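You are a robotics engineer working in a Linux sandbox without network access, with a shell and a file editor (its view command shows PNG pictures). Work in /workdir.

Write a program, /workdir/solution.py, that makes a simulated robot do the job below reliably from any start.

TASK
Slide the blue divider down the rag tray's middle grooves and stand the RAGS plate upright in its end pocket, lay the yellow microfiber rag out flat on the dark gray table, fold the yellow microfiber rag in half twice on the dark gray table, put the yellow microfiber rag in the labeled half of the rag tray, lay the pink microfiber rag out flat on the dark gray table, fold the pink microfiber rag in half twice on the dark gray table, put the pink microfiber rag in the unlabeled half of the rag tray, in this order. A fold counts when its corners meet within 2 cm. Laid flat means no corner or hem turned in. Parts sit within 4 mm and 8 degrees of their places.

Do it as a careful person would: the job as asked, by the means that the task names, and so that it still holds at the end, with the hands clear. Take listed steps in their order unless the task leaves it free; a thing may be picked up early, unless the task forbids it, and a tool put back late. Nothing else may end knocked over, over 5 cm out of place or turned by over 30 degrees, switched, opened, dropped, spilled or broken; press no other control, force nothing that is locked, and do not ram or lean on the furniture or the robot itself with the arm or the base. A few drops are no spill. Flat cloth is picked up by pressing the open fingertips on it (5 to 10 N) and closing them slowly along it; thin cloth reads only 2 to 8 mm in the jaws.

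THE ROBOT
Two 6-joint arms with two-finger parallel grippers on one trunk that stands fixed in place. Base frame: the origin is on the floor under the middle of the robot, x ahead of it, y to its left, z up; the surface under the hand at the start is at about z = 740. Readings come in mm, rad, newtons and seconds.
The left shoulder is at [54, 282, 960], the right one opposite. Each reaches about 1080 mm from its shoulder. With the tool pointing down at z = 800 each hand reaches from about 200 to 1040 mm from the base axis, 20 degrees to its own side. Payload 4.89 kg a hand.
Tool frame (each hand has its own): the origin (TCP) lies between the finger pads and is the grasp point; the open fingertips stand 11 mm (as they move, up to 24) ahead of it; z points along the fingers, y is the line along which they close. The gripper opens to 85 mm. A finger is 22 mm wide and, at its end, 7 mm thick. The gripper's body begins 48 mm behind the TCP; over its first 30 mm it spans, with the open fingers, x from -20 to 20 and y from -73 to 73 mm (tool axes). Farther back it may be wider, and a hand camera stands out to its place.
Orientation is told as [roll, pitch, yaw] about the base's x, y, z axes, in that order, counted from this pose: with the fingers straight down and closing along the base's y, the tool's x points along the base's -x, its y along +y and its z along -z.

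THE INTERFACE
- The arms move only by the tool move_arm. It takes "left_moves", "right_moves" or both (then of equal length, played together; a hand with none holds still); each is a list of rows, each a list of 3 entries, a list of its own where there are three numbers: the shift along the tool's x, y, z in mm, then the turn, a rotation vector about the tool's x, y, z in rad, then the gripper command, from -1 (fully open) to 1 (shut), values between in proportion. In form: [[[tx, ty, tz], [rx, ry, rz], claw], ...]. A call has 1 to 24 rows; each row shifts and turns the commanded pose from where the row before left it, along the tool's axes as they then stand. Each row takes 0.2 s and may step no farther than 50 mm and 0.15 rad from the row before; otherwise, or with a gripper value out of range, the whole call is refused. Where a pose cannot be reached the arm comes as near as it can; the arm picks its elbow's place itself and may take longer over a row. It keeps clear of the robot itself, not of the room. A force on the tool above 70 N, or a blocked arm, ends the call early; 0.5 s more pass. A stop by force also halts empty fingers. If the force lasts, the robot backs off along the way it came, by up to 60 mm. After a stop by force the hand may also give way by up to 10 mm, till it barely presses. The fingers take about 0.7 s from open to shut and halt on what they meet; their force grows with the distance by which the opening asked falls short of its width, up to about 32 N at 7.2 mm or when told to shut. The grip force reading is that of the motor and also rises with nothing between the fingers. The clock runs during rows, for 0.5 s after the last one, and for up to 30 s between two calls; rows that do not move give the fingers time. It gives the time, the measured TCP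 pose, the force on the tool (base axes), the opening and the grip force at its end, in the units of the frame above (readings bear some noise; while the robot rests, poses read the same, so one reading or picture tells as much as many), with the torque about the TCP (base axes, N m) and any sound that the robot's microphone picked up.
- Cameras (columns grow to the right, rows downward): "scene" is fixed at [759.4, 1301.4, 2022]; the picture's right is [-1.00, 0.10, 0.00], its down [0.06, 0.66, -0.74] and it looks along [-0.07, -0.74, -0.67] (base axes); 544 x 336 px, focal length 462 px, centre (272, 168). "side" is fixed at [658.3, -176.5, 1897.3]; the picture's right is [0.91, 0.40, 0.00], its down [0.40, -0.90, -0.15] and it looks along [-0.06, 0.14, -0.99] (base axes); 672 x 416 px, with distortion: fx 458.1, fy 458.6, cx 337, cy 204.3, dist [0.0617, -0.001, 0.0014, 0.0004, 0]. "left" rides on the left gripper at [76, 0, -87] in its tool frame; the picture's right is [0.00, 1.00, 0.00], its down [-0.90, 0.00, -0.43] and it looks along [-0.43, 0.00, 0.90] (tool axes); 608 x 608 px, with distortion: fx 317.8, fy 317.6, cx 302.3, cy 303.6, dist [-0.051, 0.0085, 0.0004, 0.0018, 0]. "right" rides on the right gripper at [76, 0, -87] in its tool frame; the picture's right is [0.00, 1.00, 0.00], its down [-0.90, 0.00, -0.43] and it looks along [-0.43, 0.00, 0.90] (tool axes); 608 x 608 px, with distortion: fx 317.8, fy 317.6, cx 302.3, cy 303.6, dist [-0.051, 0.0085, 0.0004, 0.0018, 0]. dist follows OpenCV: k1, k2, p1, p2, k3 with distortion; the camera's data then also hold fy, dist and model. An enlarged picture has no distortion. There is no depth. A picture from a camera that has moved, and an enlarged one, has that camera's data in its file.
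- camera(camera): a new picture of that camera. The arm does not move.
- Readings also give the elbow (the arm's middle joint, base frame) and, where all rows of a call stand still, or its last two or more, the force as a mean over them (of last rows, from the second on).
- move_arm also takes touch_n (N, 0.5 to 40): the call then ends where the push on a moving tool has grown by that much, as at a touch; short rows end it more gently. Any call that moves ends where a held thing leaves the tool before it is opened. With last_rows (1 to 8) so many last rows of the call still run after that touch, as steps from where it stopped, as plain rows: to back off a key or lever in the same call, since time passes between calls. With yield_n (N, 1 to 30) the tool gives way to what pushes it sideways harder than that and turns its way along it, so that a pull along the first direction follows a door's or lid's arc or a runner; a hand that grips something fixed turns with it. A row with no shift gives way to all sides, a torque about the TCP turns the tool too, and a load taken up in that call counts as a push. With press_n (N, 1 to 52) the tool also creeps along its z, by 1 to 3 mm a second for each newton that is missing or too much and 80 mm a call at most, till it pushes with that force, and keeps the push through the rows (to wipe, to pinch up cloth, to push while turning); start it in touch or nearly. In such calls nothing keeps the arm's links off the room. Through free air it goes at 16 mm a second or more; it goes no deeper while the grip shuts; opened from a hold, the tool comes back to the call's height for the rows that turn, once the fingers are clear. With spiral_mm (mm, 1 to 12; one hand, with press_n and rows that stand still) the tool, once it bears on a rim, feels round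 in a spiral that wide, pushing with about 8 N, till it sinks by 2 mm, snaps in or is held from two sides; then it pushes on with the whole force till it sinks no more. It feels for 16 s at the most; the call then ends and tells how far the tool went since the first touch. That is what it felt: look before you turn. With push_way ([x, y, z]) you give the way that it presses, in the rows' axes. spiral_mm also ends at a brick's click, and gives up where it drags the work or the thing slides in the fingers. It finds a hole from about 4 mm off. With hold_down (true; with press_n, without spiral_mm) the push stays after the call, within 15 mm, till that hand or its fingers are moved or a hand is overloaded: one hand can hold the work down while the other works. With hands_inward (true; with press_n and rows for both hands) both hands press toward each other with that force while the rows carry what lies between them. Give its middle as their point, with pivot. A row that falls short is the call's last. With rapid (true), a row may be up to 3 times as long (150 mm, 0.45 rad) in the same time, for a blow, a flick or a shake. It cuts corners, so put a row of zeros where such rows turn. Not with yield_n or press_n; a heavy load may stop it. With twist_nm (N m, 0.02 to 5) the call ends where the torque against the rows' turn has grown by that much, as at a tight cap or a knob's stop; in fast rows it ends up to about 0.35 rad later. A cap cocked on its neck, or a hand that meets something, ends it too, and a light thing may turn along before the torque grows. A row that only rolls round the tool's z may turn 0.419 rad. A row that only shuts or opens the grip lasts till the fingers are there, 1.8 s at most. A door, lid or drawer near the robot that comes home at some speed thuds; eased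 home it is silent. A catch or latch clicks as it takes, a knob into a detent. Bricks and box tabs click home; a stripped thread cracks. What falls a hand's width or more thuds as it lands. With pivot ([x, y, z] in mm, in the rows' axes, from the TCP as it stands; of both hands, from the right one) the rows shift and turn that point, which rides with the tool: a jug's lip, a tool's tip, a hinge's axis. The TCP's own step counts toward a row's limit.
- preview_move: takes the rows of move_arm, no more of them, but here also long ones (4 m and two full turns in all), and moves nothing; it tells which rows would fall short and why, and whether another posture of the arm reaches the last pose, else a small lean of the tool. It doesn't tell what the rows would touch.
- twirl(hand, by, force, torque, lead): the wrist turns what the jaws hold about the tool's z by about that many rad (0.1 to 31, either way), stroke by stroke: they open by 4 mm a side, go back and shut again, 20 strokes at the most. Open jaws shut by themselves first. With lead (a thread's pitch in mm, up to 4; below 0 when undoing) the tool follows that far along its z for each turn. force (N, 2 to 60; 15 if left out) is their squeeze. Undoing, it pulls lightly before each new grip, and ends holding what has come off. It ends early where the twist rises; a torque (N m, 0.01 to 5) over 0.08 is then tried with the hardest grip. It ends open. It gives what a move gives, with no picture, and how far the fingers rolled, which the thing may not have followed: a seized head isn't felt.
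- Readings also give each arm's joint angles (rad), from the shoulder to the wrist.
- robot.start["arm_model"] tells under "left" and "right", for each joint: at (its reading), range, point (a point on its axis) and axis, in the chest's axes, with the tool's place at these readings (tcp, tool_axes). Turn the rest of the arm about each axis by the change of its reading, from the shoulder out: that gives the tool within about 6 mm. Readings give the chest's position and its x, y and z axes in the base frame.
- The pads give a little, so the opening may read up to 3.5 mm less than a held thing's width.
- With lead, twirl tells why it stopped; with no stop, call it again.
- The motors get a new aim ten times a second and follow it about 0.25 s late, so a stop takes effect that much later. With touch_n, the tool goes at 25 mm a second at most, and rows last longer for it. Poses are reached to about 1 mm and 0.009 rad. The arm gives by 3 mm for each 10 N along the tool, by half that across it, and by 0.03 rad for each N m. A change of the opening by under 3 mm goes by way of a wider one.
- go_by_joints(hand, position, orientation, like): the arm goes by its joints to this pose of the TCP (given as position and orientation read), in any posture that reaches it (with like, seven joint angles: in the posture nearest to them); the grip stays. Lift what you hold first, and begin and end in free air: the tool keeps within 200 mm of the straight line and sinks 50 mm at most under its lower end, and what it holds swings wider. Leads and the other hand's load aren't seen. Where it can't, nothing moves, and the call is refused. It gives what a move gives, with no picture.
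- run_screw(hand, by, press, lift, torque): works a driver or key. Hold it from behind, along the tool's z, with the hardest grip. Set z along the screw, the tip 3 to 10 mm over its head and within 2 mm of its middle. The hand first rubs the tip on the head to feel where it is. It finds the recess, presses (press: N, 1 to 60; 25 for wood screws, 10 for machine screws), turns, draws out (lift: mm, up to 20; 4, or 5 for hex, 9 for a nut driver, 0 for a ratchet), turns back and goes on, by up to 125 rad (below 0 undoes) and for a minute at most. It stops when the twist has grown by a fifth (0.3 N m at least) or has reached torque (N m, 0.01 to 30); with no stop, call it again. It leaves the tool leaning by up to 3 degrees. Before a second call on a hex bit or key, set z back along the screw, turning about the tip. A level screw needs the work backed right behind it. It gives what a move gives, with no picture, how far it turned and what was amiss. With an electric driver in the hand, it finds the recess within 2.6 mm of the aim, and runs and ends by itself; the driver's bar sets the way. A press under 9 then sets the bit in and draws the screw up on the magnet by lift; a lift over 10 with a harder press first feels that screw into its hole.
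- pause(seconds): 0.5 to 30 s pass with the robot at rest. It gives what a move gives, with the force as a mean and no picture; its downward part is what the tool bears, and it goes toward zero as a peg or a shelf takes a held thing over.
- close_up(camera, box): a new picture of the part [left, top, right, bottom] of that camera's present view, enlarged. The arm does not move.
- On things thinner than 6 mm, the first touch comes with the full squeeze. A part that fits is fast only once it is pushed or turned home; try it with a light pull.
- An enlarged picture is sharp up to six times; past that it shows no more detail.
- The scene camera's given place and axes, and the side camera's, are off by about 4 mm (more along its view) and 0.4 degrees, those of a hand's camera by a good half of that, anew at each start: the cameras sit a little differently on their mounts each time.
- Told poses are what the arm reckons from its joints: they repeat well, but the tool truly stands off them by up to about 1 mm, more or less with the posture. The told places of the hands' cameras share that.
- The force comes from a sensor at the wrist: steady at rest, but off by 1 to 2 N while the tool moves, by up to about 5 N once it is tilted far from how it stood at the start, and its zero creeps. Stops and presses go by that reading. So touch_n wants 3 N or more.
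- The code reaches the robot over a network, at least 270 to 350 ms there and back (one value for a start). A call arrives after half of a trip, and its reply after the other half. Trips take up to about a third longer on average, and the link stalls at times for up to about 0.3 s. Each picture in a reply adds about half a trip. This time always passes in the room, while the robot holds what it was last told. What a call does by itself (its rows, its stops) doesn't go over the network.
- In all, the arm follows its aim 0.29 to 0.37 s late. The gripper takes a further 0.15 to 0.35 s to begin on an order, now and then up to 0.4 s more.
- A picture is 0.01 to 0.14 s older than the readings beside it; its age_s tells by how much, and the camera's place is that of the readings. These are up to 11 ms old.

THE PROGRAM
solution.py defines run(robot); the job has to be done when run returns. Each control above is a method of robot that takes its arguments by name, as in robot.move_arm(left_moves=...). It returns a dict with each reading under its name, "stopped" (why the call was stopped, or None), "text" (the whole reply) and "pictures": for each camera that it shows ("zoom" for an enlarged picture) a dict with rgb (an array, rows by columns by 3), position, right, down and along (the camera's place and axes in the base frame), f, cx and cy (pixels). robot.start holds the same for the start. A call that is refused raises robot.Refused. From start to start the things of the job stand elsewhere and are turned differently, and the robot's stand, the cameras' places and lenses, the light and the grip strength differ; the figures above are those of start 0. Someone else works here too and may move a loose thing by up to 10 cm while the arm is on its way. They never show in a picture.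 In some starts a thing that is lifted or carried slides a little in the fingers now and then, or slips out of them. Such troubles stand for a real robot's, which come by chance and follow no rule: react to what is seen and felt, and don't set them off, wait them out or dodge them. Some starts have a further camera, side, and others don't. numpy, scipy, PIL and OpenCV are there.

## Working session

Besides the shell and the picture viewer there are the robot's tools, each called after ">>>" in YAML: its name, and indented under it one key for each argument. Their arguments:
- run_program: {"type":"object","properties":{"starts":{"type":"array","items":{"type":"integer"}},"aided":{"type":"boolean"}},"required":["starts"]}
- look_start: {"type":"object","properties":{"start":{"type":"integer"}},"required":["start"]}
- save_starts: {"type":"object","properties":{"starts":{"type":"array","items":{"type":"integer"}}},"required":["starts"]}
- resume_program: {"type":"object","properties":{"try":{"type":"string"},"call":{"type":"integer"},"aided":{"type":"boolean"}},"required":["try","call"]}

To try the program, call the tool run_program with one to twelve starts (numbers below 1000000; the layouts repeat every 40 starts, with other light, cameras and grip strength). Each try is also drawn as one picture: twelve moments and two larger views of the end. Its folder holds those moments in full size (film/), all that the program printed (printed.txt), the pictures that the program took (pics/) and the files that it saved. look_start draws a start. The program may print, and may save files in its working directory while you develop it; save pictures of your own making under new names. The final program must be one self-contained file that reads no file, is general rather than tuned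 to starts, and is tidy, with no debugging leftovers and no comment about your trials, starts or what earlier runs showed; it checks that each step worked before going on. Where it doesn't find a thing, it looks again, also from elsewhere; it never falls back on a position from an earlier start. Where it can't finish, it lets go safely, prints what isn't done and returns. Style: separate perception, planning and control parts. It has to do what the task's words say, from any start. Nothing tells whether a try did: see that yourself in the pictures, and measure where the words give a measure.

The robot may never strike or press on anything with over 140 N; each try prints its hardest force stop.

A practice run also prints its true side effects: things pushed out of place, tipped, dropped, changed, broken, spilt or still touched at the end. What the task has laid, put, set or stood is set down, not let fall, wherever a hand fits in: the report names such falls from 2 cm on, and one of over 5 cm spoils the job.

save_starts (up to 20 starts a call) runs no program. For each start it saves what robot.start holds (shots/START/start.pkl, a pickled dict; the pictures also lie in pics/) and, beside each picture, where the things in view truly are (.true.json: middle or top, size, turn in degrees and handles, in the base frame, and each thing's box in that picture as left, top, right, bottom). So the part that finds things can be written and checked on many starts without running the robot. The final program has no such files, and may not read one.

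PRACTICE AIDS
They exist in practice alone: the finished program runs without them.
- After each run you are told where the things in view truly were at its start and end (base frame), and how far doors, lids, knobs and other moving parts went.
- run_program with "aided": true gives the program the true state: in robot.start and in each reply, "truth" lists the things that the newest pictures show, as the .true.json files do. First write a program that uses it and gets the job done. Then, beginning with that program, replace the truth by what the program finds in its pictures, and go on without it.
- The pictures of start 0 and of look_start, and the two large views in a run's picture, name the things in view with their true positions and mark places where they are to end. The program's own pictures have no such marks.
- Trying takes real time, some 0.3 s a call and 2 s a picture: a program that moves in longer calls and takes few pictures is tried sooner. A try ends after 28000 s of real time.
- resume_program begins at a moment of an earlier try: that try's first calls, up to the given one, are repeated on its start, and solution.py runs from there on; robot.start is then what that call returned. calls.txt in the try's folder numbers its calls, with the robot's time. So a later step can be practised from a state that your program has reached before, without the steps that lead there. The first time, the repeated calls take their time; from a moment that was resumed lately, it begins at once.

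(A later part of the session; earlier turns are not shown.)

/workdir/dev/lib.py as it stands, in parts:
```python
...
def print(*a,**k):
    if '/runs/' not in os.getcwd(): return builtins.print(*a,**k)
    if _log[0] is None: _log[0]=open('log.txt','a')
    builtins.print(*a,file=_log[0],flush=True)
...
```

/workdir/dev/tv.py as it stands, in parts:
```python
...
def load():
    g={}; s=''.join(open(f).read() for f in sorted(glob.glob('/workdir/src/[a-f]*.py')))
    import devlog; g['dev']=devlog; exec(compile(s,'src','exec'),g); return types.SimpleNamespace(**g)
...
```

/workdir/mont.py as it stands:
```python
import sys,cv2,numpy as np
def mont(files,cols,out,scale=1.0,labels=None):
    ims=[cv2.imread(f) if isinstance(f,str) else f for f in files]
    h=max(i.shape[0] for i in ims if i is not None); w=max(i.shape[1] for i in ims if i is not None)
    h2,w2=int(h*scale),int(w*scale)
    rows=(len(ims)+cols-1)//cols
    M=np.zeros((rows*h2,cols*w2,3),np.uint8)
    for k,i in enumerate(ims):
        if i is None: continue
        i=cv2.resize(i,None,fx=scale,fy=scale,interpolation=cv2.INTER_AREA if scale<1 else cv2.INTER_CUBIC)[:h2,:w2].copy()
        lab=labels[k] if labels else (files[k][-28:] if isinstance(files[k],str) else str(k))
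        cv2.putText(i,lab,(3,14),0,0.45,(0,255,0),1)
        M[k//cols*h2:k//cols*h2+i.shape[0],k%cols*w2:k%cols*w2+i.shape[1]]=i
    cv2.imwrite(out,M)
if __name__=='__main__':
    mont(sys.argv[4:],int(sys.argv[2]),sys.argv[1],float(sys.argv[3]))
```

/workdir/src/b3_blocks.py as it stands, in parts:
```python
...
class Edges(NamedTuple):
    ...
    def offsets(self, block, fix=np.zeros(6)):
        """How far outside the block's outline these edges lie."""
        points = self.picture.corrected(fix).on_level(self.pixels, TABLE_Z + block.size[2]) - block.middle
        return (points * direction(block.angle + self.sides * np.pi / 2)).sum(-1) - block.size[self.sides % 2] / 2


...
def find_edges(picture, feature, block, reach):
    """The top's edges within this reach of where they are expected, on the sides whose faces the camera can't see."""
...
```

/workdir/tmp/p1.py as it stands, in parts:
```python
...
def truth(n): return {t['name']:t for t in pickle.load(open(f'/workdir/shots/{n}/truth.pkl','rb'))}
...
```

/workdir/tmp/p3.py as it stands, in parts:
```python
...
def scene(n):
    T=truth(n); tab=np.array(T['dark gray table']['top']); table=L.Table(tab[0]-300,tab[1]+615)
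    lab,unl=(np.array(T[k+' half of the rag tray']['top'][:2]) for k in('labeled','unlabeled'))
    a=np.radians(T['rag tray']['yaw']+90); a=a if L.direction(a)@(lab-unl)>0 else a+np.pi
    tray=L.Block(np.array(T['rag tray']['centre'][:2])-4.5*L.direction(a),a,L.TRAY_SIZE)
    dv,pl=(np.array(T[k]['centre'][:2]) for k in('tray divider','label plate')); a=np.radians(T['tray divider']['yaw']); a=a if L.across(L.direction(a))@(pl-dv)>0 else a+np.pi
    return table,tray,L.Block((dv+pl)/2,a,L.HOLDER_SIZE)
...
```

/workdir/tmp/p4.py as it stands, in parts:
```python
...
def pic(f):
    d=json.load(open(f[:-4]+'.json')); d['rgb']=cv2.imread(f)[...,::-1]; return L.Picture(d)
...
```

```bash
cd /workdir; cat src/f1_cloth_ctl.py; cat dev/head.py dev/t_r.py dev/t_b.py dev/devlog.py build.py dev/res.sh dev/jm.py dev/hv.py
```

```text
# ---------------------------------------------------------------- control: cloth

class ClothWork:
    """The hands' work on one rag."""

    def __init__(self, arms, scene, colour, middle):
        self.arms, self.scene, self.colour, self.middle = arms, scene, colour, middle

    def view(self):
        """Looks at the rag from right above, wherever it has got to."""
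        for _ in range(3):
            over = self.middle
            self.arms.go({"left": viewpoint("left", at_height(over + [5, 0], TABLE_Z), 305)})
            wide = self.arms.look("left")
            outline = rag_outline(wide, self.colour, over, 400, 2.0)
            self.middle = self.scene.find_rag(self.colour) if outline is None else (outline.min(0) + outline.max(0)) / 2
            if outline is not None and norm(self.middle - over) < 75:
                break
        else:
            raise Trouble(f"the {self.colour} rag can't be seen from above")
        margin = outline + 22 * unit(outline - self.middle)
        view = RagView(self.arms.look("left", wide.box_round(at_height(margin, TABLE_Z))), self.colour, self.middle)
        dev.keep(dev.caller() + '_' + self.colour[0].upper(), self.colour)  #dev
        return view

    def holds(self, hands):
        return all(self.arms.width(h) > 0.8 for h in hands)

    def check_hold(self, hands):
        if not self.holds(hands):
            raise Trouble("the fingers hold nothing")

    def slide(self, start, goal, swing, line):
        """Shifts and turns the rag with open fingertips pressed on it. Wide turns are made well within the table."""
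        places = start, self.scene.spot if abs(swing) > 0.35 else start, goal
        path = next(filter(None, (slide_path("left", places, swing, turned(line, slew))
                                  for slew in (0, 0.8, -0.8, 1.6))), None)
        if path is None:
            raise Trouble("the rag is out of reach")
        self.arms.rub({"left": path})
        self.middle = goal + turned(self.middle - start, swing)

    def to_edge(self, view, way, locate, target):
        """Moves the rag till the end that now faces this way juts out over the table's edge, round the target.

        locate(view, way) tells the way in which that end truly faces, and its corners. The last stretch is a pull at
        that end, which keeps the cloth smooth. Returns the last view."""
        for _ in range(6):
            way, ends = locate(view, way)
            middle, swing = ends.mean(0), wrap(np.pi - heading(way))
            wide = norm(ends[0] - ends[-1]) > 200
            dev.note('to_edge', (ends - target).ravel(), round(swing, 2))  #dev
            aligned = abs(swing) < 0.2 and abs(middle[1] - target[1]) < 25 and middle[0] > target[0] - 6
            if aligned and (ends[:, 0].max() if wide else middle[0]) < target[0] + 6:
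                return view
            draw = aligned and wide and plan_draw(
                {h: (end + EDGE_OFFSET * [1, -SIDE[h]], [target[0], end[1]] + EDGE_OFFSET * [1, -SIDE[h]], 0.0)
                 for h, end in zip(HANDS, ends[::-1])}, self.scene.blocks)
            if draw:
                self.arms.rub(draw, 80)
            elif aligned:
                start = middle - way * 70
                self.slide(start, start + AHEAD * (target[0] - middle[0]), swing / 2, across(way))
            else:
                goal = target + AHEAD * STAGE + turned(view.centroid - middle, swing)
                self.slide(view.centroid, goal, swing, across(way) if wide else way)
            view, way = self.view(), -AHEAD
        raise Trouble("the rag does not come to the table's edge")

    def side_to_edge(self, view, way, y):
        """Slides the side that faces this way out over the table's edge. Returns its corners and the far ones."""
        lengths = side_lengths(view.frame(way))[[0, 2], None]

        def locate(seen, way):
            frame = seen.frame(way)
            ways = unit(frame[[0, 3]] - frame[[1, 2]])
            return unit(ways.sum(0)), frame[[1, 2]] + ways * lengths

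        view = self.to_edge(view, way, locate, np.array([self.scene.table.front - OVERHANG, y]))
        return locate(view, -AHEAD)[1], view.frame()[[1, 2]], view

    def plan(self, grips, then):
        clamps = plan_clamps(grips, self.scene.blocks, then)
        if clamps is None:
            raise Trouble("the rag's end is out of reach")
        dev.note('clamps', *[np.round([*c.tips, *c[1:]], 2).tolist() for c in clamps.values()])  #dev
        return clamps

    def clamp(self, clamps, layers):
        """Shuts the fingers on the cloth at the table's edge. If a hand gets none, both come away open again."""
        paths = each(clamps, lambda c: c.path(layers))
        self.arms.go(each(paths, lambda p: p[0]))
        self.arms.must(each(paths, lambda p: p[1:]), speed=150)
        if self.holds(clamps):
            return True
        self.arms.move(each(paths, lambda p: p[4::-1]), speed=150)
        return False

    def stretch(self):
        """Draws the hands apart till the hanging rag is taut. Returns each hand's y, eased off a little."""
        arms, y = self.arms, self.scene.spot[1]
        arms.move({h: [pose.but(point=pose.point + [0, y + SIDE[h] * 150 - pose.tips[1], 0], rows=12)]
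                   for h, pose in arms.aims().items()}, touch_n=4)
        dev.note('span', round(arms.pose("left").tips[1] - arms.pose("right").tips[1]))  #dev
        return {h: arms.pose(h).tips[1] - SIDE[h] * 4 for h in HANDS}

    def spread(self, corners):
        """Clamps two corners that jut out over the table's edge, lets the rag hang and draws it onto the table."""
        arms, scene, front = self.arms, self.scene, self.scene.table.front
        grips = {h: (np.array([front + 3, y - SIDE[h] * GRIP_INSET]), OVERHANG + 3) for h, y in corners.items()}
        clamps = self.plan(grips, lambda hand, clamp: spread_paths(hand, clamp, front, clamp.tips[1]))
        if not self.clamp(clamps, 1):
            return
        arms.must({h: c.lift(120)[:2] + spread_paths(h, c, front, c.tips[1] - SIDE[h] * 6)[0][:1]
                   for h, c in clamps.items()})
        paths = {h: spread_paths(h, clamps[h], front, at) for h, at in self.stretch().items()}
        arms.must(each(paths, lambda p: p[0][1:]), speed=180)
        self.middle = np.array([front + 155, scene.spot[1]])
        arms.move(each(paths, lambda p: p[1]), speed=150)

    def brush(self, view):
        """Turns back the corner of which most is missing."""
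        frame = view.frame()
        missing = view.missing(frame)
        corner = frame[np.argmax(missing)]
        hand, path = plan_brush(corner, unit(frame.mean(0) - corner), 2 * missing.max() + 28, self.scene.blocks)
        self.arms.go({hand: path[0]})
        self.arms.must({hand: path[1:]}, speed=80)

    def lay_flat(self):
        """Turns the rag's best side to the robot, draws it straight and spreads the rag from it, till it is flat."""
        scene, front, y = self.scene, self.scene.table.front, self.scene.spot[1]
        brushes = draws = 0
        for step in range(20):
            view = self.view()
            if view.is_flat():
                return view
            if brushes and view.is_square():
                self.brush(view)
                brushes -= 1
                continue
            side = best_side(view, -AHEAD, 0.8 if step and draws < 2 else 0.3)
            swing, middle = wrap(np.pi - heading(side.outward)), side.first.point + side.chord / 2
            straight = side.bulge < 25 and norm(side.chord) > 255
            ready = (straight or draws >= 2) and abs(swing) < 0.35 and norm(middle - [front + 30, y]) < 90
            moves = (straightening(side, front - OVERHANG, y, EDGE_OFFSET) if ready
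                     else straightening(side, front + 20, y, CORNER_OFFSET))
            paths = abs(swing) < 0.7 and plan_draw(moves, scene.blocks)
            dev.note('draw', round(side.trust, 2), len(side.points), side.chord, round(side.bulge), round(swing, 2), ready, bool(paths))  #dev
            if not paths:
                start = view.centroid + 0.35 * (side.points[len(side.points) // 2] - view.centroid)
                self.slide(start, scene.spot + [40, 0], swing, unit(side.chord))
                draws = 0
                continue
            self.arms.rub(paths, 100)
            self.middle, draws = np.array([front + 160, y]), draws + 1
            if ready:
                self.spread({h: goal[1] + SIDE[h] * EDGE_OFFSET[1] for h, (_, goal, _) in moves.items()})
                brushes, draws = 2, 0
        raise Trouble("the rag does not come to lie flat")

    def fold(self, view, way, layers):
        """Folds the end that faces this way onto the other end. Returns the view after it."""
        arms, front = self.arms, self.scene.table.front
        near, far, view = self.side_to_edge(view, way, self.scene.fold_y if layers == 1 else self.scene.spot[1])
        inset = GRIP_INSET / norm(far[1] - far[0])
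        shares = {"right": inset, "left": 1 - inset} if layers == 1 else {"right" if front < 470 else "left": 0.5}
        grips, ends = {}, {}
        for hand, share in shares.items():
            hem, goal = (right + (left - right) * share for right, left in (near, far))
            along = unit(goal - hem)
            bite = (front + 3 - hem[0]) / along[0]
            grips[hand] = hem + along * bite, bite
            ends[hand] = goal - along * (bite + (4 if layers == 1 else 13)) + LEFT * (2 * SIDE[hand] - 3) * (layers == 1)
        clamps = self.plan(grips, lambda hand, clamp: fold_paths(hand, clamp, ends[hand], layers))
        paths = {h: fold_paths(h, clamp, ends[h], layers) for h, clamp in clamps.items()}
        if not self.clamp(clamps, layers):
            raise Trouble("the fingers miss the rag's end")
        arms.must(each(paths, lambda p: p[0]), speed=110)
        self.check_hold(clamps)
        arms.move(each(paths, lambda p: p[1]), speed=150)
        self.middle = (near.mean(0) + 3 * far.mean(0)) / 4
        view = self.view()
        dev.note('folded', side_lengths(view.frame()), view.missing(view.frame()))  #dev
        return view

    def stow(self, view, way, labeled):
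        """Takes the folded rag by the corner that faces this way and lays it in this half of the tray."""
        arms, scene, front = self.arms, self.scene, self.scene.table.front

        def diagonal(seen, way):
            near, _, far, _ = seen.frame(turned(way, -np.pi / 4))
            return far, near - far

        length = norm(diagonal(view, way)[1])

        def locate(seen, way):
            far, along = diagonal(seen, way)
            return unit(along), (far + unit(along) * length)[None]

        view = self.to_edge(view, way, locate, np.array([front - 34, min(scene.spot[1], 100)]))
        way, (corner,) = locate(view, -AHEAD)
        bite = (front + 3 - corner[0]) / -way[0]
        middle = scene.half_middle(labeled)
        for way in sorted(direction(scene.tray.angle + np.pi / 4 + np.arange(4) * np.pi / 2), key=lambda w: w[0]):
            clamps = plan_clamps({"right": (corner + AHEAD * bite, bite)}, (),
                                 lambda hand, clamp: stow_paths(hand, clamp, middle, way, length))
            if clamps:
                break
        else:
            raise Trouble("the tray is out of reach")
        carry, lay, leave = stow_paths("right", clamps["right"], middle, way, length)
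        if not self.clamp(clamps, 4):
            raise Trouble("the fingers miss the rag's corner")
        arms.must({"right": carry}, speed=150)
        self.check_hold(["right"])
        arms.must({"right": lay}, speed=90)
        arms.move({"right": leave})
        arms.go({"right": viewpoint("right", at_height(middle + [5, 0], TABLE_Z), 265)})
        arms.look("right", [150, 50, 450, 350])
        dev.keep('tray_' + self.colour[0].upper(), self.colour)  #dev

import types,pickle
class TrueScene:
    def __init__(s):
        T=s.T=dev.layout(); tab=np.array(T['dark gray table']['top']); s.table=types.SimpleNamespace(front=tab[0]-300,back=tab[0]+300,left=tab[1]+615,right=tab[1]-615)
        dv=T['tray divider']; tr=T['rag tray']
        s.tray=Block(np.array(tr['centre'][:2]),np.radians(tr['yaw']),np.array([196,393,50.])); s.holder=Block((np.array(dv['centre'])+T['label plate']['centre'])[:2]/2,np.radians(dv['yaw']),np.array([210,75,dev.opt.get("holder",64.)]))
        s.blocks=[s.tray,s.holder]; s.spot,s.fold_y=work_places(s.table,s.blocks)
    def half_middle(s,half): return np.array(s.T[half+' half of the rag tray']['top'][:2])
def prefix(robot):
    A=Arms(dev.Spy(robot)); S=TrueScene()
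    return A,S,{c:ClothWork(A,S,c,np.array(S.T[c+' microfiber rag']['centre'][:2])) for c in('yellow','pink')}
def park(W):
    v=W.view(); t=W.scene.table; g=np.array([t.back-15-(v.outline[:,0].max()-v.middle[0]),max(v.middle[1],W.scene.holder.outline[:,1].max()+150)])
    if v.outline[:,0].min()<t.front+350: W.slide(v.middle,g,0.,LEFT)
def report(): dev.result(*[f'{k} {dev.rel(c)} {dev.spread(c)};' for k,c in dev.seen.items() if k[:4] in('fold','tray')])
def away(W):
    v=W.view(); A=W.arms; t=W.scene.table; c=v.centroid; p=lambda h,s=0,rows=1: held_at('left',c,h,0.,opening=80*(1-s),rows=rows)
    A.go({'left':p(70)}); A.must({'left':[p(6)]}); A.must({'left':[p(6,0,4),*(p(6,s) for s in np.linspace(0,1,7)[1:])]},press_n=9)
    A.must({'left':[p(260,1),held_at('left',[t.front+150,t.left+230],260,0.)]}); A.move({'left':[held_at('left',[t.front+150,t.left+230],200,0.,opening=85,rows=5)]})

def drop_test(A,S,p,rng):
    W=PartWork(A,S,p); W.take_from_holder(); a=A.aim('right'); b=unwound('right',aloft('right',grip_pose(p,p.seated(S.tray),W.flip),CARRY_Z)); m=a.toward(b,rng.uniform(.05,1.05))
    A.must({'right':[m,m.but(opening=14)]}); A.loaded.clear(); A.robot.pause(seconds=1)
    A.look_from('right',viewpoint('right',at_height(m.point[:2]+[40,0],740),300)); dev.keep('drop_wide_'+p.name)
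    t=dev.truth[{'divider':'tray divider','plate':'label plate'}[p.name]]; dev.result('drop',p.name,t['centre'],t['yaw'],t['tilt'])
    if t['centre'][2]>700:
        for yaw in (-.9,.9): A.look_from('right',overhead('right',np.array(t['centre']),190,yaw)); dev.keep('drop_'+p.name)
def run(robot):
    A=Arms(dev.Spy(robot)); S=Scene(A)
    try:
        retried(S.survey); home=S.tray; pickle.dump(A.fixes,open('fixes.pk','wb'))
        for p in (DIVIDER,PLATE):
            if dev.var>=2: drop_test(A,S,p,np.random.default_rng(dev.n+int(p.length)))
            else: retried(PartWork(A,S,p).install,5)
        if norm(S.tray.middle-home.middle)>20:
            S.find_tray(); A.rub({'right':shift_path(S.tray,home)},60,12); S.find_tray(); dev.result('back',S.tray.middle-home.middle)
        dev.result('done',A.reading['clock'])
    except Trouble as e: dev.note('TROUBLE',e); dev.result('TROUBLE',e); A.look('right'); dev.keep('trouble')
    A.loaded.clear()
    try:
        S.choose_work_places(); WW={c:ClothWork(A,S,c,S.find_rag(c)) for c in('yellow','pink')}; W=WW['pink' if dev.var%2 else 'yellow']; C=W.colour[0].upper()
        park(WW['pink'])
        if dev.var%2: away(WW['yellow'])
        v=W.lay_flat(); dev.result('flat',dev.corners(W.colour)[:,2]-740,A.reading['clock'])
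        v=W.fold(v,-AHEAD,1); dev.seen['fold1']=dev.seen['fold_'+C]; v=W.fold(v,LEFT,2); W.stow(v,unit([1,1]),not dev.var%2)
    except Trouble as e: dev.note('TROUBLE',e); dev.result('TROUBLE',e)
    report()
def run(robot):
    A,S,WW=prefix(robot); W=WW['pink' if dev.var%2 else 'yellow']; C=W.colour[0].upper()
    try:
        park(WW['pink'])
        if dev.var%2: away(WW['yellow'])
        v=W.lay_flat(); dev.result('flat',dev.corners(W.colour)[:,2]-740,A.reading['clock'])
        v=W.fold(v,-AHEAD,1); dev.seen['fold1']=dev.seen['fold_'+C]; v=W.fold(v,LEFT,2); W.stow(v,unit([1,1]),'unlabeled' if dev.var%2 else 'labeled')
    except Trouble as e: dev.note('TROUBLE',e); dev.result('TROUBLE',e)
    report()
import os,re,time,pickle,cv2,sys,numpy as np
n=int(re.search(r'start(\d+)',os.getcwd()).group(1)) if 'start' in os.getcwd() else 0
var=n//40; opt={}; seen={}; truth={}; _f=[None]; count=[0]; robot=None
np.set_printoptions(precision=1,suppress=True,linewidth=200)
def note(*a):
    if _f[0] is None: _f[0]=open('log.txt','a') if 'runs' in os.getcwd() else sys.stdout
    print(*a,file=_f[0],flush=True)
def moved(arms,paths,rows,why,options):
    r=arms.reading; f=sys._getframe(2)
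    while f.f_code.co_name in('move','must','go','rise'): f=f.f_back
    ex=[l for l in r['text'].split('\n') if not re.match(r'(left_|right_|chest|clock|left joints|right joints|stops so far|hardest press)',l)]
    note(f"[{r['clock']:.1f} #{robot.calls}] {f.f_code.co_name}:{f.f_lineno} n={rows}",*options,*[f"{h[0]} {np.round(r[h+'_position']).astype(int).tolist()} F{r[h+'_ft_force']} w{r[h+'_gripper_width']}" for h in paths],*[e[:170] for e in ex])
class Spy:
    def __init__(s,r):
        global robot
        s.r=r; s.start=r.start; s.Refused=r.Refused; s.calls=0; robot=s; truth.update({t['name']:t for t in r.start.get('truth',[])})
    def __getattr__(s,k):
        def call(**kw):
            s.calls+=1; out=getattr(s.r,k)(**kw); truth.update({t['name']:t for t in out.get('truth',[])})
            if out.get('pictures'): s.pic=list(out['pictures'].values())[0]
            return out
        return call
def keep(name,colour=None):
    count[0]+=1; nm=f'{count[0]:02d}_{name}'
    pickle.dump((robot.pic,dict(truth)),open(nm+'.pkl','wb')); cv2.imwrite(nm+'.jpg',robot.pic['rgb'][...,::-1])
    t=truth.get(f'{colour} microfiber rag')
    if t:
        oc=seen[name]=np.array(t['own_corners']); d=np.linalg.norm(oc[:,None]-oc[None],axis=-1)
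        note('TOP',n,nm,t['lies_open'],int(t['top_z']),str(oc.astype(int).tolist()).replace(' ',''),'sides',[int(d[i,i-1]) for i in range(4)],'max',int(d.max()))
    else: note('TOP',n,nm)
def snap(arms,name,colour='yellow',hands=('left','right')):
    p=np.mean([arms.pose(h).point for h in hands],0); P=arms.look.__func__.__globals__['Picture']
    sc=P((robot.start if 'scene' in robot.start.get('pictures',{}) else scene_start())['pictures']['scene']); arms.look('scene',sc.box_round([p+d for d in([0,0,30],[0,0,-170],[120,0,0],[-120,0,0],[0,140,-80],[0,-140,-80])])); keep(name,colour)
def layout(): return {t['name']:t for t in pickle.load(open(f'/workdir/shots/{n%40}/truth.pkl','rb'))}
def ticket(name='/workdir/tmp/ticket'):
    import fcntl
    with open(name,'r+') as f:
        fcntl.flock(f,fcntl.LOCK_EX); k=int(f.read() or 0); f.seek(0); f.write(str(k+1)); f.truncate()
    return k
def scene_start(): return pickle.load(open(f'/workdir/shots/{n%40}/start.pkl','rb'))
def corners(colour='yellow'): return np.array(truth[f'{colour} microfiber rag']['own_corners'])
def result(*a):
    with open('/workdir/tmp/results.txt','a') as f: print(os.path.basename(os.getcwd()),*a,file=f)

def cached(run,name):
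    import glob
    return pickle.load(open(glob.glob(f'/workdir/runs/{run}/*_{name}.pkl')[0],'rb'))
def spread(c): return int(np.linalg.norm(c[:,None]-c[None],axis=-1).max())
def rel(c): return str((c-c.mean(0)).round().astype(int).tolist()).replace(' ','')

def caller(): return sys._getframe(2).f_code.co_name.replace('_','')[:10]
import sys,glob,re
final='final' in sys.argv; tail=[a for a in sys.argv[1:] if a.endswith('.py')]
files=sorted(glob.glob('/workdir/src/[a-f]*.py'))+(tail or sorted(glob.glob('/workdir/src/g*.py')))
s=''.join(open(f).read() for f in files)
if final: s=''.join(l for l in s.splitlines(True) if not l.rstrip().endswith('#dev'))
else: s=s.replace('\nTABLE_Z = ',"import sys; sys.path.insert(0,'/workdir/dev'); import devlog as dev\nTABLE_Z = ",1)
open('/workdir/solution.py','w').write(s); compile(s,'solution.py','exec'); print(len(s.splitlines()),'lines')
#!/bin/bash
sort -s -k1,1 /workdir/tmp/results.txt | sed 's/^[0-9]*_start//; s/np.float64//g; s/array//g' | awk '{k=$1; $1=""; if(k!=p){printf "\n%s:",k; p=k}; printf "%s;",$0}' | cut -c1-${1:-600}; echo
import sys,glob,cv2; sys.path.insert(0,'/workdir')
from mont import mont
cols,scale=int(sys.argv[1]),float(sys.argv[2]); fs=[f for p in sys.argv[3:] for f in sorted(glob.glob('/workdir/runs/'+p+'.jpg'))]
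mont([cv2.resize(cv2.imread(f),(608,608)) for f in fs],cols,'/workdir/v/a.png',scale,[f.split('start')[1][:-4] for f in fs])
import sys,glob,re; sys.path.insert(0,'/workdir/dev'); from tv import *
def draw(f,half=190,grain=1.0):
    pic,tr=pickle.load(open(f,'rb'))[:2]; P=L.Picture(pic); b=f.split('/')[-1]
    c='pink' if ('pink' in b or '_P' in b) else 'yellow'; t=tr[f'{c} microfiber rag']
    v=L.RagView(P,c,np.array(t['centre'][:2])); T=L.TopView(P,v.middle,half,grain=grain); im=T.rgb[...,::-1].copy(); px=lambda p:tuple(map(int,T.pixel(p)))
    n=L.across(L.unit(np.roll(v.outline,-3,0)-np.roll(v.outline,3,0)))
    for p,h in zip((v.outline-4*n)[::2],v.hem[::2]): cv2.circle(im,px(p),1,(int(255*(1-h)),int(255*h),0),-1)
    for q in t['own_corners']: cv2.circle(im,px(P.on_level(P.pixels(q),742)),8,(0,0,255),1)
    for k in v.corners(): cv2.putText(im,f'{k.trust:.2f}'[1:],px(k.point+L.unit(k.point-v.middle)*14+[-4,10]),0,.42,(255,255,255),1)
    S=v.sides()
    if S: cv2.line(im,px(S[0].first.point),px(S[0].second.point),(255,255,255),1); cv2.putText(im,' '.join(f'{s.trust:.2f}' for s in S[:3])+f' a={v.area/294**2:.2f}',(4,im.shape[0]-6),0,.45,(0,255,255),1)
    return im
if __name__=='__main__':
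    fs=sys.argv[3:]; mont([draw(f,int(sys.argv[2]),int(sys.argv[2])/160) for f in fs],int(sys.argv[1]),'/workdir/v/a.png',1,[f.split('runs/')[-1][:-4] for f in fs])
```

```bash
cd /workdir; python3 - <<'E'
import pickle,numpy as np
for n in (4,):
    T=pickle.load(open(f'shots/{n}/truth.pkl','rb'))
    for t in T: print({k:v for k,v in t.items() if k!='box'})
E
ls runs/040_start124; head -30 runs/040_start124/log.txt | cut -c1-220; cat tmp/p3.py tmp/p4.py dev/tv.py; dev/res.sh 700
```

```text
{'name': 'rag tray', 'centre': [746.0, -334.0, 765.0], 'size': [196.0, 393.0, 50.0], 'yaw': 108.0, 'tilt': 0, 'foot_top_z': [740.0, 790.0]}
{'name': 'tray divider', 'centre': [850.0, -38.0, 775.0], 'size': [188.0, 4.0, 58.0], 'yaw': -55.0, 'tilt': 0, 'foot_top_z': [746.0, 804.0]}
{'name': 'label plate', 'centre': [814.0, -63.0, 775.0], 'size': [70.0, 5.0, 58.0], 'yaw': -55.0, 'tilt': 0, 'foot_top_z': [746.0, 804.0]}
{'name': 'yellow microfiber rag', 'centre': [589.0, 303.0, 757.0], 'corners': [[637.0, 156.0, 741.0], [708.0, 268.0, 768.0], [554.0, 407.0, 746.0], [499.0, 354.0, 741.0]], 'top_z': 799.0, 'own_corners': [[563.0, 397.0, 741.0], [544.0, 294.0, 741.0], [637.0, 156.0, 741.0], [626.0, 370.0, 743.0]], 'lies_open': 0.33}
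{'name': 'dark gray table', 'top': [750.0, -5.0, 740.0], 'size': [1210.0, 578.0], 'yaw': -90.0}
{'name': 'labeled half of the rag tray', 'top': [833.0, -306.0, 743.0], 'size': [186.0, 180.0], 'yaw': 108.0}
{'name': 'pink microfiber rag', 'centre': [841.0, 272.0, 763.0], 'corners': [[809.0, 148.0, 743.0], [960.0, 200.0, 741.0], [866.0, 374.0, 741.0], [752.0, 259.0, 741.0]], 'top_z': 807.0, 'own_corners': [[866.0, 374.0, 741.0], [850.0, 279.0, 741.0], [960.0, 200.0, 741.0], [782.0, 244.0, 741.0]], 'lies_open': 0.29}
{'name': 'unlabeled half of the rag tray', 'top': [651.0, -366.0, 743.0], 'size': [186.0, 180.0], 'yaw': 108.0}
{'name': 'divider holder', 'centre': [832.0, -50.0, 754.0], 'size': [210.0, 75.0, 28.0], 'yaw': -55.0, 'tilt': 0, 'foot_top_z': [740.0, 768.0]}
01_holder.jpg
01_holder.pkl
02_see_divider.jpg
02_see_divider.pkl
03_gripped.jpg
03_gripped.pkl
04_drop_wide_divider.jpg
04_drop_wide_divider.pkl
05_drop_divider.jpg
05_drop_divider.pkl
06_drop_divider.jpg
06_drop_divider.pkl
07_see_plate.jpg
07_see_plate.pkl
08_gripped.jpg
08_gripped.pkl
09_drop_wide_plate.jpg
09_drop_wide_plate.pkl
10_drop_plate.jpg
10_drop_plate.pkl
11_drop_plate.jpg
11_drop_plate.pkl
12_park_P.jpg
12_park_P.pkl
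13_away_Y.jpg
13_away_Y.pkl
14_layflat_P.jpg
14_layflat_P.pkl
15_layflat_P.jpg
15_layflat_P.pkl
16_layflat_P.jpg
16_layflat_P.pkl
17_layflat_P.jpg
17_layflat_P.pkl
calls.txt
film
film.png
fixes.pk
log.txt
pics
printed.txt
solution.py
[2.1 #1] survey:1206 n=6 l [559, 300, 1180] F[-0.7, 0.3, -0.5] w85.1 r [560, -299, 1180] F[0.1, -0.7, -0.4] w85.1
search [384.  196.   48.5] [ 744.8 -336.2] 0.97
[6.9 #4] look_from:1153 n=6 l [479, 430, 1000] F[-0.3, -0.2, 0.3] w85.1 r [768, -409, 1029] F[-0.2, 0.3, 0.1] w85.1
[10.5 #6] look_from:1153 n=4 l [480, 430, 1000] F[-0.4, 0.5, 0.0] w85.1 r [766, -414, 940] F[0.4, -0.3, -1.0] w85.1
[12.9 #8] look_from:1153 n=4 l [481, 430, 1000] F[-0.5, -0.1, -0.4] w85.1 r [893, -371, 1000] F[-0.6, -0.1, -1.1] w85.1
[16.9 #10] look_from:1153 n=12 l [479, 430, 1000] F[-0.1, 0.2, -0.4] w85.1 r [590, -314, 999] F[0.0, -0.1, -0.8] w85.1
[19.2 #12] look_from:1153 n=4 l [480, 430, 1000] F[-0.5, 0.0, -0.2] w85.1 r [718, -269, 940] F[-0.4, -0.6, -0.3] w85.1
fix [1.8 5.7 0.4] [-2.3  1.1 -2. ] 0.12
pocket [0.89, -0.04]
[22.6 #14] calibrate_on_edge:1273 n=8 l [558, 200, 1044] F[-0.1, 0.1, -0.2] w85.1 r [557, -90, 940] F[0.6, -0.2, 0.5] w85.1
edge 456.8 {'left': np.float64(450.0), 'right': np.float64(461.1)} 603
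search [210.  75.  28.] [821.1 -63.2] 0.53
[26.8 #17] look_from:1153 n=6 l [481, 431, 1000] F[0.2, -0.6, -0.1] w85.1 r [866, -28, 929] F[-0.2, 0.5, -1.1] w85.1
TOP 124 01_holder
holder [839.1 -45.2] 126.1 0.54 78.0 -50.0
nearer None None
[30.1 #19] look_from:1153 n=7 l [480, 430, 1001] F[0.2, -0.4, -0.3] w85.1 r [862, -48, 914] F[0.1, -0.4, -0.2] w85.1
TOP 124 02_see_divider
standing (array([855.3, -45.9]), np.float64(125.03), array([ -1.6, -13.6]))
[32.8 #21] grasp:1339 n=2 r [856, -46, 840] F[-0.7, -0.2, 0.4] w25.5
[34.2 #22] settle:1159 n=2 r [856, -46, 800] F[-0.5, -0.2, 0.0] w25.5
  residual [-2.  2. -0.] 3 [-0.3  2.2]
[35.6 #23] settle:1159 n=2 r [855, -46, 800] F[-0.1, 0.3, 0.2] w25.5
  residual [ 0. -8. -0.] -6 [ 2.3 -6.9]
[37.1 #24] settle:1159 n=2 r [855, -45, 800] F[-0.1, -0.3, 0.4] w25.5
  residual [7. 2. 4.] 2 [-0.7  4.4]
[38.6 #25] settle:1159 n=2 r [855, -46, 800] F[-1.1, 0.4, -0.2] w25.5
  residual [-2. -1.  3.] 2 [-0.7  4.4]
[40.6 #26] grasp:1341 n=3 r [855, -46, 800] F[-0.6, 0.5, -0.7] w3.9
TOP 124 03_gripped
from p1 import *
def scene(n):
    T=truth(n); tab=np.array(T['dark gray table']['top']); table=L.Table(tab[0]-300,tab[1]+615)
    lab,unl=(np.array(T[k+' half of the rag tray']['top'][:2]) for k in('labeled','unlabeled'))
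    a=np.radians(T['rag tray']['yaw']+90); a=a if L.direction(a)@(lab-unl)>0 else a+np.pi
    tray=L.Block(np.array(T['rag tray']['centre'][:2])-4.5*L.direction(a),a,L.TRAY_SIZE)
    dv,pl=(np.array(T[k]['centre'][:2]) for k in('tray divider','label plate')); a=np.radians(T['tray divider']['yaw']); a=a if L.across(L.direction(a))@(pl-dv)>0 else a+np.pi
    return table,tray,L.Block((dv+pl)/2,a,L.HOLDER_SIZE)
if __name__=='__main__':
  for n in range(20):
    table,tray,holder=scene(n); out=[]
    for p in (L.DIVIDER,L.PLATE):
      try:
        a=L.reach_shift(L.grip_pose(p,p.seated(tray)).raised(50),tray,[holder],table)
        if a is not None: L.shift_path(tray,tray.shifted(a)); tray=tray.shifted(a)
        b=L.reach_shift(L.grip_pose(p,p.standing(holder)).raised(30),holder,[tray],table)
        if b is not None: path=L.shift_path(holder,holder.shifted(b)); holder=holder.shifted(b); out.append(path[0].lean)
        out+=[a,b,np.round(L.plan_flips(p,p.standing(holder),p.seated(tray)))]
      except L.Trouble as e: out.append(str(e))
    print(n,table.front,tray.middle.round(),round(np.degrees(L.wrap(tray.angle))),holder.middle.round(),round(np.degrees(L.wrap(holder.angle))),round(L.gap_between(tray.outline,holder.outline)),*out)
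from p3 import *
import json
def pic(f):
    d=json.load(open(f[:-4]+'.json')); d['rgb']=cv2.imread(f)[...,::-1]; return L.Picture(d)
if __name__=='__main__':
    f=sorted(glob.glob('/workdir/runs/039_start2/pics/*right.png'))[2]; print(f); P=pic(f); _,tray,_=scene(2)
    b,s=L.search_block(P,L.brightness,L.TRAY_SIZE,tray.middle,322); print(b.middle-tray.middle,b.angle,tray.angle,s)
    for r in (9,3):
        e=L.find_edges(P,L.brightness,b,r); print([(k,e.offsets(b)[e.sides==k].round(1)[::4]) for k in range(4)]); b,_=L.fit_edges([e],b)
import sys,glob,pickle,types,numpy as np,cv2
sys.path.insert(0,'/workdir'); sys.path.insert(0,'/workdir/dev')
from mont import mont
def load():
    g={}; s=''.join(open(f).read() for f in sorted(glob.glob('/workdir/src/[a-f]*.py')))
    import devlog; g['dev']=devlog; exec(compile(s,'src','exec'),g); return types.SimpleNamespace(**g)
L=load()
def topview(f,half=215,grain=1.0,colour='yellow',marks=True):
    pic,tr=pickle.load(open(f,'rb'))[:2]; t=tr[f'{colour} microfiber rag']; oc=np.array(t['own_corners'])
    P=L.Picture(pic); T=L.TopView(P,np.array(t['centre'][:2]),half,grain=grain); im=T.rgb[...,::-1].copy()
    if marks:
        for k,c in enumerate(oc):
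            p=T.pixel(P.on_level(P.pixels(c),742)).astype(int); cv2.circle(im,tuple(map(int,p)),7,(0,0,255),1); cv2.putText(im,f'{int(c[2]-740)}',tuple(map(int,p+[8,-8])),0,.4,(255,255,255),1)
    return im
if __name__=='__main__':
    fs=sys.argv[2:]; mont([topview(f) for f in fs],int(sys.argv[1]),'/workdir/v/a.png',.9,[f.split('runs/')[-1][:-4] for f in fs])

1: divider (0, 0) short 0.9; divider seen (([-0.4, 0.3]), (-0.1)); plate (0, 0) short 4.1; plate seen (([ 0.8, -0.3]), (-0.2)); done 93.5; flat [1. 1. 1. 1.] 183.2; fold_Y [[8,14,-2],[-14,-31,-2],[4,4,8],[2,13,-4]] 50; fold1 [[0,-151,0],[3,144,5],[-2,151,-2],[-1,-145,-2]] 302; tray_Y [[-14,10,-3],[33,-16,-1],[-5,3,7],[-15,3,-4]] 53;;
10: divider (0, 0) short 1.7; divider seen (([-0.8, 0.6]), (-0.2)); plate (0, 0) short 3.5; plate seen (([ 1.1, -0.2]), (0.1)); done 115.5; flat [ 1. 1. 1. 15.] 280.7; fold_Y [[1,8,-1],[4,2,-1],[-1,-8,6],[-5,-2,-4]] 17; fold1 [[3,-150,3],[6,144,8],[-6,151,-6],[-4,-144,-5]] 301; tray_Y [[-7,2,0],[-3,2,0],[7,-2,4],[2,-2,-4]] 15;;
124: drop divider [736.0, -154.0, 769.0] -72.0 90; drop plate [882.0, -286.0, 746.0] 83.0 90; done 88.0; TROUBLE stopped in row 15 (right hand): the held thing left the tool; the commanded pose is now the measured one;;
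139: drop divider [765.0, -268.0, 772.0] -71.0 92; drop plate [608.0, -75.0, 742.0] -89.0 90; done 92.3; flat [ 1. 1. 1. 14.] 216.4; TROUBLE right hand out of reach, approached as far as the arm can: row 11 (row 11: the arm would meet the other arm; short by 15.0 mm and 0.0 rad); fold_P [[17,145,3],[-17,-142,0],[-16,-148,-2],[16,144,-2]] 294; fold1 [[17,145,3],[-17,-142,0],[-16,-148,-2],[16,144,-2]] 294;;
17: divider (0, 0) short 1.0; divider seen (([-0.8, 0.6]), (0.1)); plate (0, 0) short 14.8; plate seen (([-3.7, -1.5]), (-5.6)); TROUBLE the plate is not in its holder; flat [1. 1. 1. 1.] 340.6; fold_Y [[1,2,-4],[1,-21,-2],[2,9,10],[-5,10,-5]] 32; fold1 [[-10,-149,0],[6,145,0],[4,148,0],[-2,-143,0]] 297; tray_Y [[-3,-3,-4],[8,20,-4],[-1,-4,14],[-3,-12,-6]] 33;;
2: divider (0, 0) short 1.4; divider seen (([-0.6, 0.4]), (0.0)); plate (0, 0) short 4.1; plate seen (([0.2, 0.4]), (-0.1)); done 101.3; TROUBLE the yellow rag is not on the table;;
45: divider (0, 0) short 1.3; divider seen (([-0.3, -0.4]), (0.1)); plate (0, 0) short 3.7; plate seen (([0.2, 0.3]), (0.1)); done 107.4; flat [ 1. 1. 1. 18.] 231.4; fold_P [[3,3,1],[0,-13,4],[-4,12,-9],[0,-1,4]] 28; fold1 [[12,139,2],[-24,-144,6],[8,-142,-10],[4,148,1]] 293; tray_P [[0,-1,1],[-5,9,2],[2,-9,-6],[4,0,2]] 20;;
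48: divider (0, 0) short 1.3; divider seen (([-0.5, 0. ]), (-0.1)); plate (0, 0) short 3.4; plate seen (([-0.5, -0. ]), (0.0)); done 120.5; flat [3. 1. 2. 1.] 352.1; fold_P [[4,4,6],[-10,-18,-4],[8,8,-11],[-4,4,9]] 32; fold1 [[8,143,-3],[-21,-131,11],[7,-152,-3],[7,141,-4]] 295; tray_P [[-4,-2,8],[9,12,-4],[-9,-6,-10],[3,-4,6]] 25;;
7: divider (0, 0) short 0.8; divider seen (([ 1., -0.]), (0.2)); plate (0, 0) short 3.8; plate seen (([0.8, 0.3]), (0.3)); done 97.2; flat [16. 1. 8. 9.] 271.0; fold_Y [[1,-7,6],[6,1,-2],[-1,5,-2],[-5,1,-3]] 14; fold1 [[-4,148,-3],[3,141,10],[3,-147,-4],[-2,-143,-4]] 295; tray_Y [[6,4,6],[-2,4,-1],[-2,-2,-2],[-2,-8,-2]] 17;;
83: drop divider [790.0, -405.0, 770.0] -103.0 92; drop plate [913.0, -425.0, 746.0] 69.0 90; done 97.2; flat [1. 1. 1. 1.] 302.6; fold_Y [[3,5,6],[-3,3,-2],[2,-4,-10],[-3,-4,6]] 17; fold1 [[9,142,0],[-1,-141,9],[-4,-147,-5],[-5,145,-5]] 292; tray_Y [[-2,-5,6],[0,-3,-2],[-6,5,-10],[9,4,4]] 20;;
91: drop divider [817.0, -80.0, 742.0] -93.0 90; drop plate [750.0, -271.0, 769.0] -5.0 0; done 87.2; flat [1. 1. 1. 1.] 188.1; TROUBLE left hand out of reach, approached as far as the arm can: row 11 (row 11: the arm would meet the other arm; short by 11.0 mm and 0.0 rad)right hand out of reach, approached as far as the arm can: row 11 (row 11: the arm would meet the other arm; short by 79.0 mm and 0.175 rad); fold_Y [[0,-150,1],[4,146,3],[0,148,-2],[-4,-144,-2]] 298; fold1 [[0,-150,1],[4,146,3],[0,148,-2],[-4,-144,-2]] 298;;
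98: drop divider [804.0, -146.0, 742.0] -111.0 90; drop plate [716.0, -6.0, 769.0] -110.0 0; done 93.8; flat [ 5. 14. 1. 4.] 276.5; fold_Y [[5,28,-2],[-51,-76,7],[35,26,-3],[12,22,-2]] 133; fold1 [[2,-143,-1],[2,147,-1],[2,146,3],[-4,-151,-2]] 298; tray_Y [[-58,4,-1],[169,-46,7],[-59,34,-4],[-53,8,-2]] 241;;
```

```bash
cd /workdir; python3 - <<'E'
import pickle,glob
for f in sorted(glob.glob('runs/040_start124/*.pkl'))[:12:3]:
    p,t=pickle.load(open(f,'rb')); print(f,{k:(v.get('centre'),v.get('yaw')) for k,v in t.items() if k in('rag tray','divider holder')})
E
ls runs/040_start124/pics | head -24; cat runs/040_start124/printed.txt | head; grep -h "^fix" runs/04*/log.txt runs/039*/log.txt
```

```text
runs/040_start124/01_holder.pkl {'rag tray': ([746.0, -334.0, 765.0], 108.0), 'divider holder': ([832.0, -50.0, 754.0], -55.0)}
runs/040_start124/04_drop_wide_divider.pkl {'rag tray': ([746.0, -334.0, 765.0], 108.0), 'divider holder': ([832.0, -50.0, 754.0], -55.0)}
runs/040_start124/07_see_plate.pkl {'rag tray': ([746.0, -334.0, 765.0], 108.0), 'divider holder': ([832.0, -50.0, 754.0], -55.0)}
runs/040_start124/10_drop_plate.pkl {'rag tray': ([746.0, -334.0, 765.0], 108.0), 'divider holder': ([832.0, -50.0, 754.0], -55.0)}
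000_left.json
000_left.png
000_right.json
000_right.png
000_scene.json
000_scene.png
000_side.json
000_side.png
002_left.json
002_left.png
003_right.json
003_right.png
006_right.json
006_right.png
008_right.json
008_right.png
011_right.json
011_right.png
013_right.json
013_right.png
016_right.json
016_right.png
018_left.json
018_left.png
fix [-0.1 -0.2  2.2] [0.5 1.8 0.4] 0.28
fix [ 0.9 -1.2  1.2] [ 1.6 -0.6 -1.1] 0.15
fix [1.8 5.7 0.4] [-2.3  1.1 -2. ] 0.12
fix [ 0.8 -0.2  3.9] [-2.7  1.  -1.4] 0.21
fix [-0.1  0.2  5.6] [-1.7 -1.1 -2.9] 0.1
fix [ 1.   1.2 -3.4] [ 1.  -0.2 -3. ] 0.06
fix [ 1.6  0.5 -1.6] [-0.8  0.2  0.9] 0.11
fix [ 1.   1.2 -1.1] [-0.3 -1.5  0.4] 0.09
fix [ 1.2 -0.5 -1.6] [ 0.1  0.9 -1.5] 0.12
fix [1.6 1.6 3.3] [ 0.2  1.8 -2. ] 0.13
fix [0.3 1.3 3.5] [0.8 0.7 2.1] 0.16
fix [ 0.8 -1.   4.2] [-1.9  2.3  0.3] 0.11
fix [-0.1  0.7 -3. ] [-2.3  2.6 -0.5] 0.17
fix [ 0.2 -0.   2.2] [-0.  2.  1.] 0.14
fix [ 1.3 -1.5  1.3] [ 1.6 -0.3  0.3] 0.16
fix [-0.2 -1.2 -2. ] [-2.4 -1.6 -0.2] 0.11
fix [ 0.2 -0.   5.7] [-1.4 -1.1 -1.7] 0.11
fix [-1.3  0.9 -1.3] [-1.3  1.5  0.5] 0.14
fix [-0.3 -2.3 -0.7] [-1.1  1.8  0.9] 0.08
fix [-0.3  0.8 -2.3] [0.1 0.4 2.7] 0.08
fix [ 1.7 -0.6 -1.6] [ 0.   1.7 -0.6] 0.1
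fix [-1.  -2.  -0.6] [-0.3  1.7  1.3] 0.14
fix [-0.3 -0.  -6.5] [-0.3 -0.2  1.6] 0.09
```

```bash
cd /workdir; cat > tmp/q1.py <<'E'
from p4 import *
_,tray,_=scene(4)
fs=['006','008','011','013','016']
fs=sorted(glob.glob('/workdir/runs/040_start124/pics/*right.png'))[2:7]; print(fs)
ims=[]
for f in fs:
    P=pic(f); im=P.rgb[...,::-1].copy()
    e=L.find_edges(P,L.brightness,tray,9)
    print([(k,(e.sides==k).sum(),np.median(e.offsets(tray)[e.sides==k]).round(1)) for k in range(4) if (e.sides==k).any()])
    for p in e.pixels: cv2.circle(im,tuple(map(int,p)),1,(0,0,255),-1)
    ims.append(im)
mont(ims,3,'/workdir/v/a.png',.7,fs)
E
cd tmp; python3 q1.py
```

```text
['/workdir/runs/040_start124/pics/006_right.png', '/workdir/runs/040_start124/pics/008_right.png', '/workdir/runs/040_start124/pics/011_right.png', '/workdir/runs/040_start124/pics/013_right.png', '/workdir/runs/040_start124/pics/016_right.png']
[(0, np.int64(26), np.float64(-3.0)), (1, np.int64(50), np.float64(-7.0)), (2, np.int64(26), np.float64(0.4)), (3, np.int64(50), np.float64(5.4))]
[(0, np.int64(13), np.float64(-3.0)), (2, np.int64(13), np.float64(0.1)), (3, np.int64(50), np.float64(5.1))]
[(0, np.int64(26), np.float64(-2.2)), (3, np.int64(48), np.float64(5.7))]
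[(1, np.int64(48), np.float64(4.6)), (2, np.int64(26), np.float64(-2.0)), (3, np.int64(38), np.float64(-6.0))]
[(0, np.int64(13), np.float64(-0.2)), (1, np.int64(50), np.float64(4.3)), (2, np.int64(13), np.float64(-2.7))]
```

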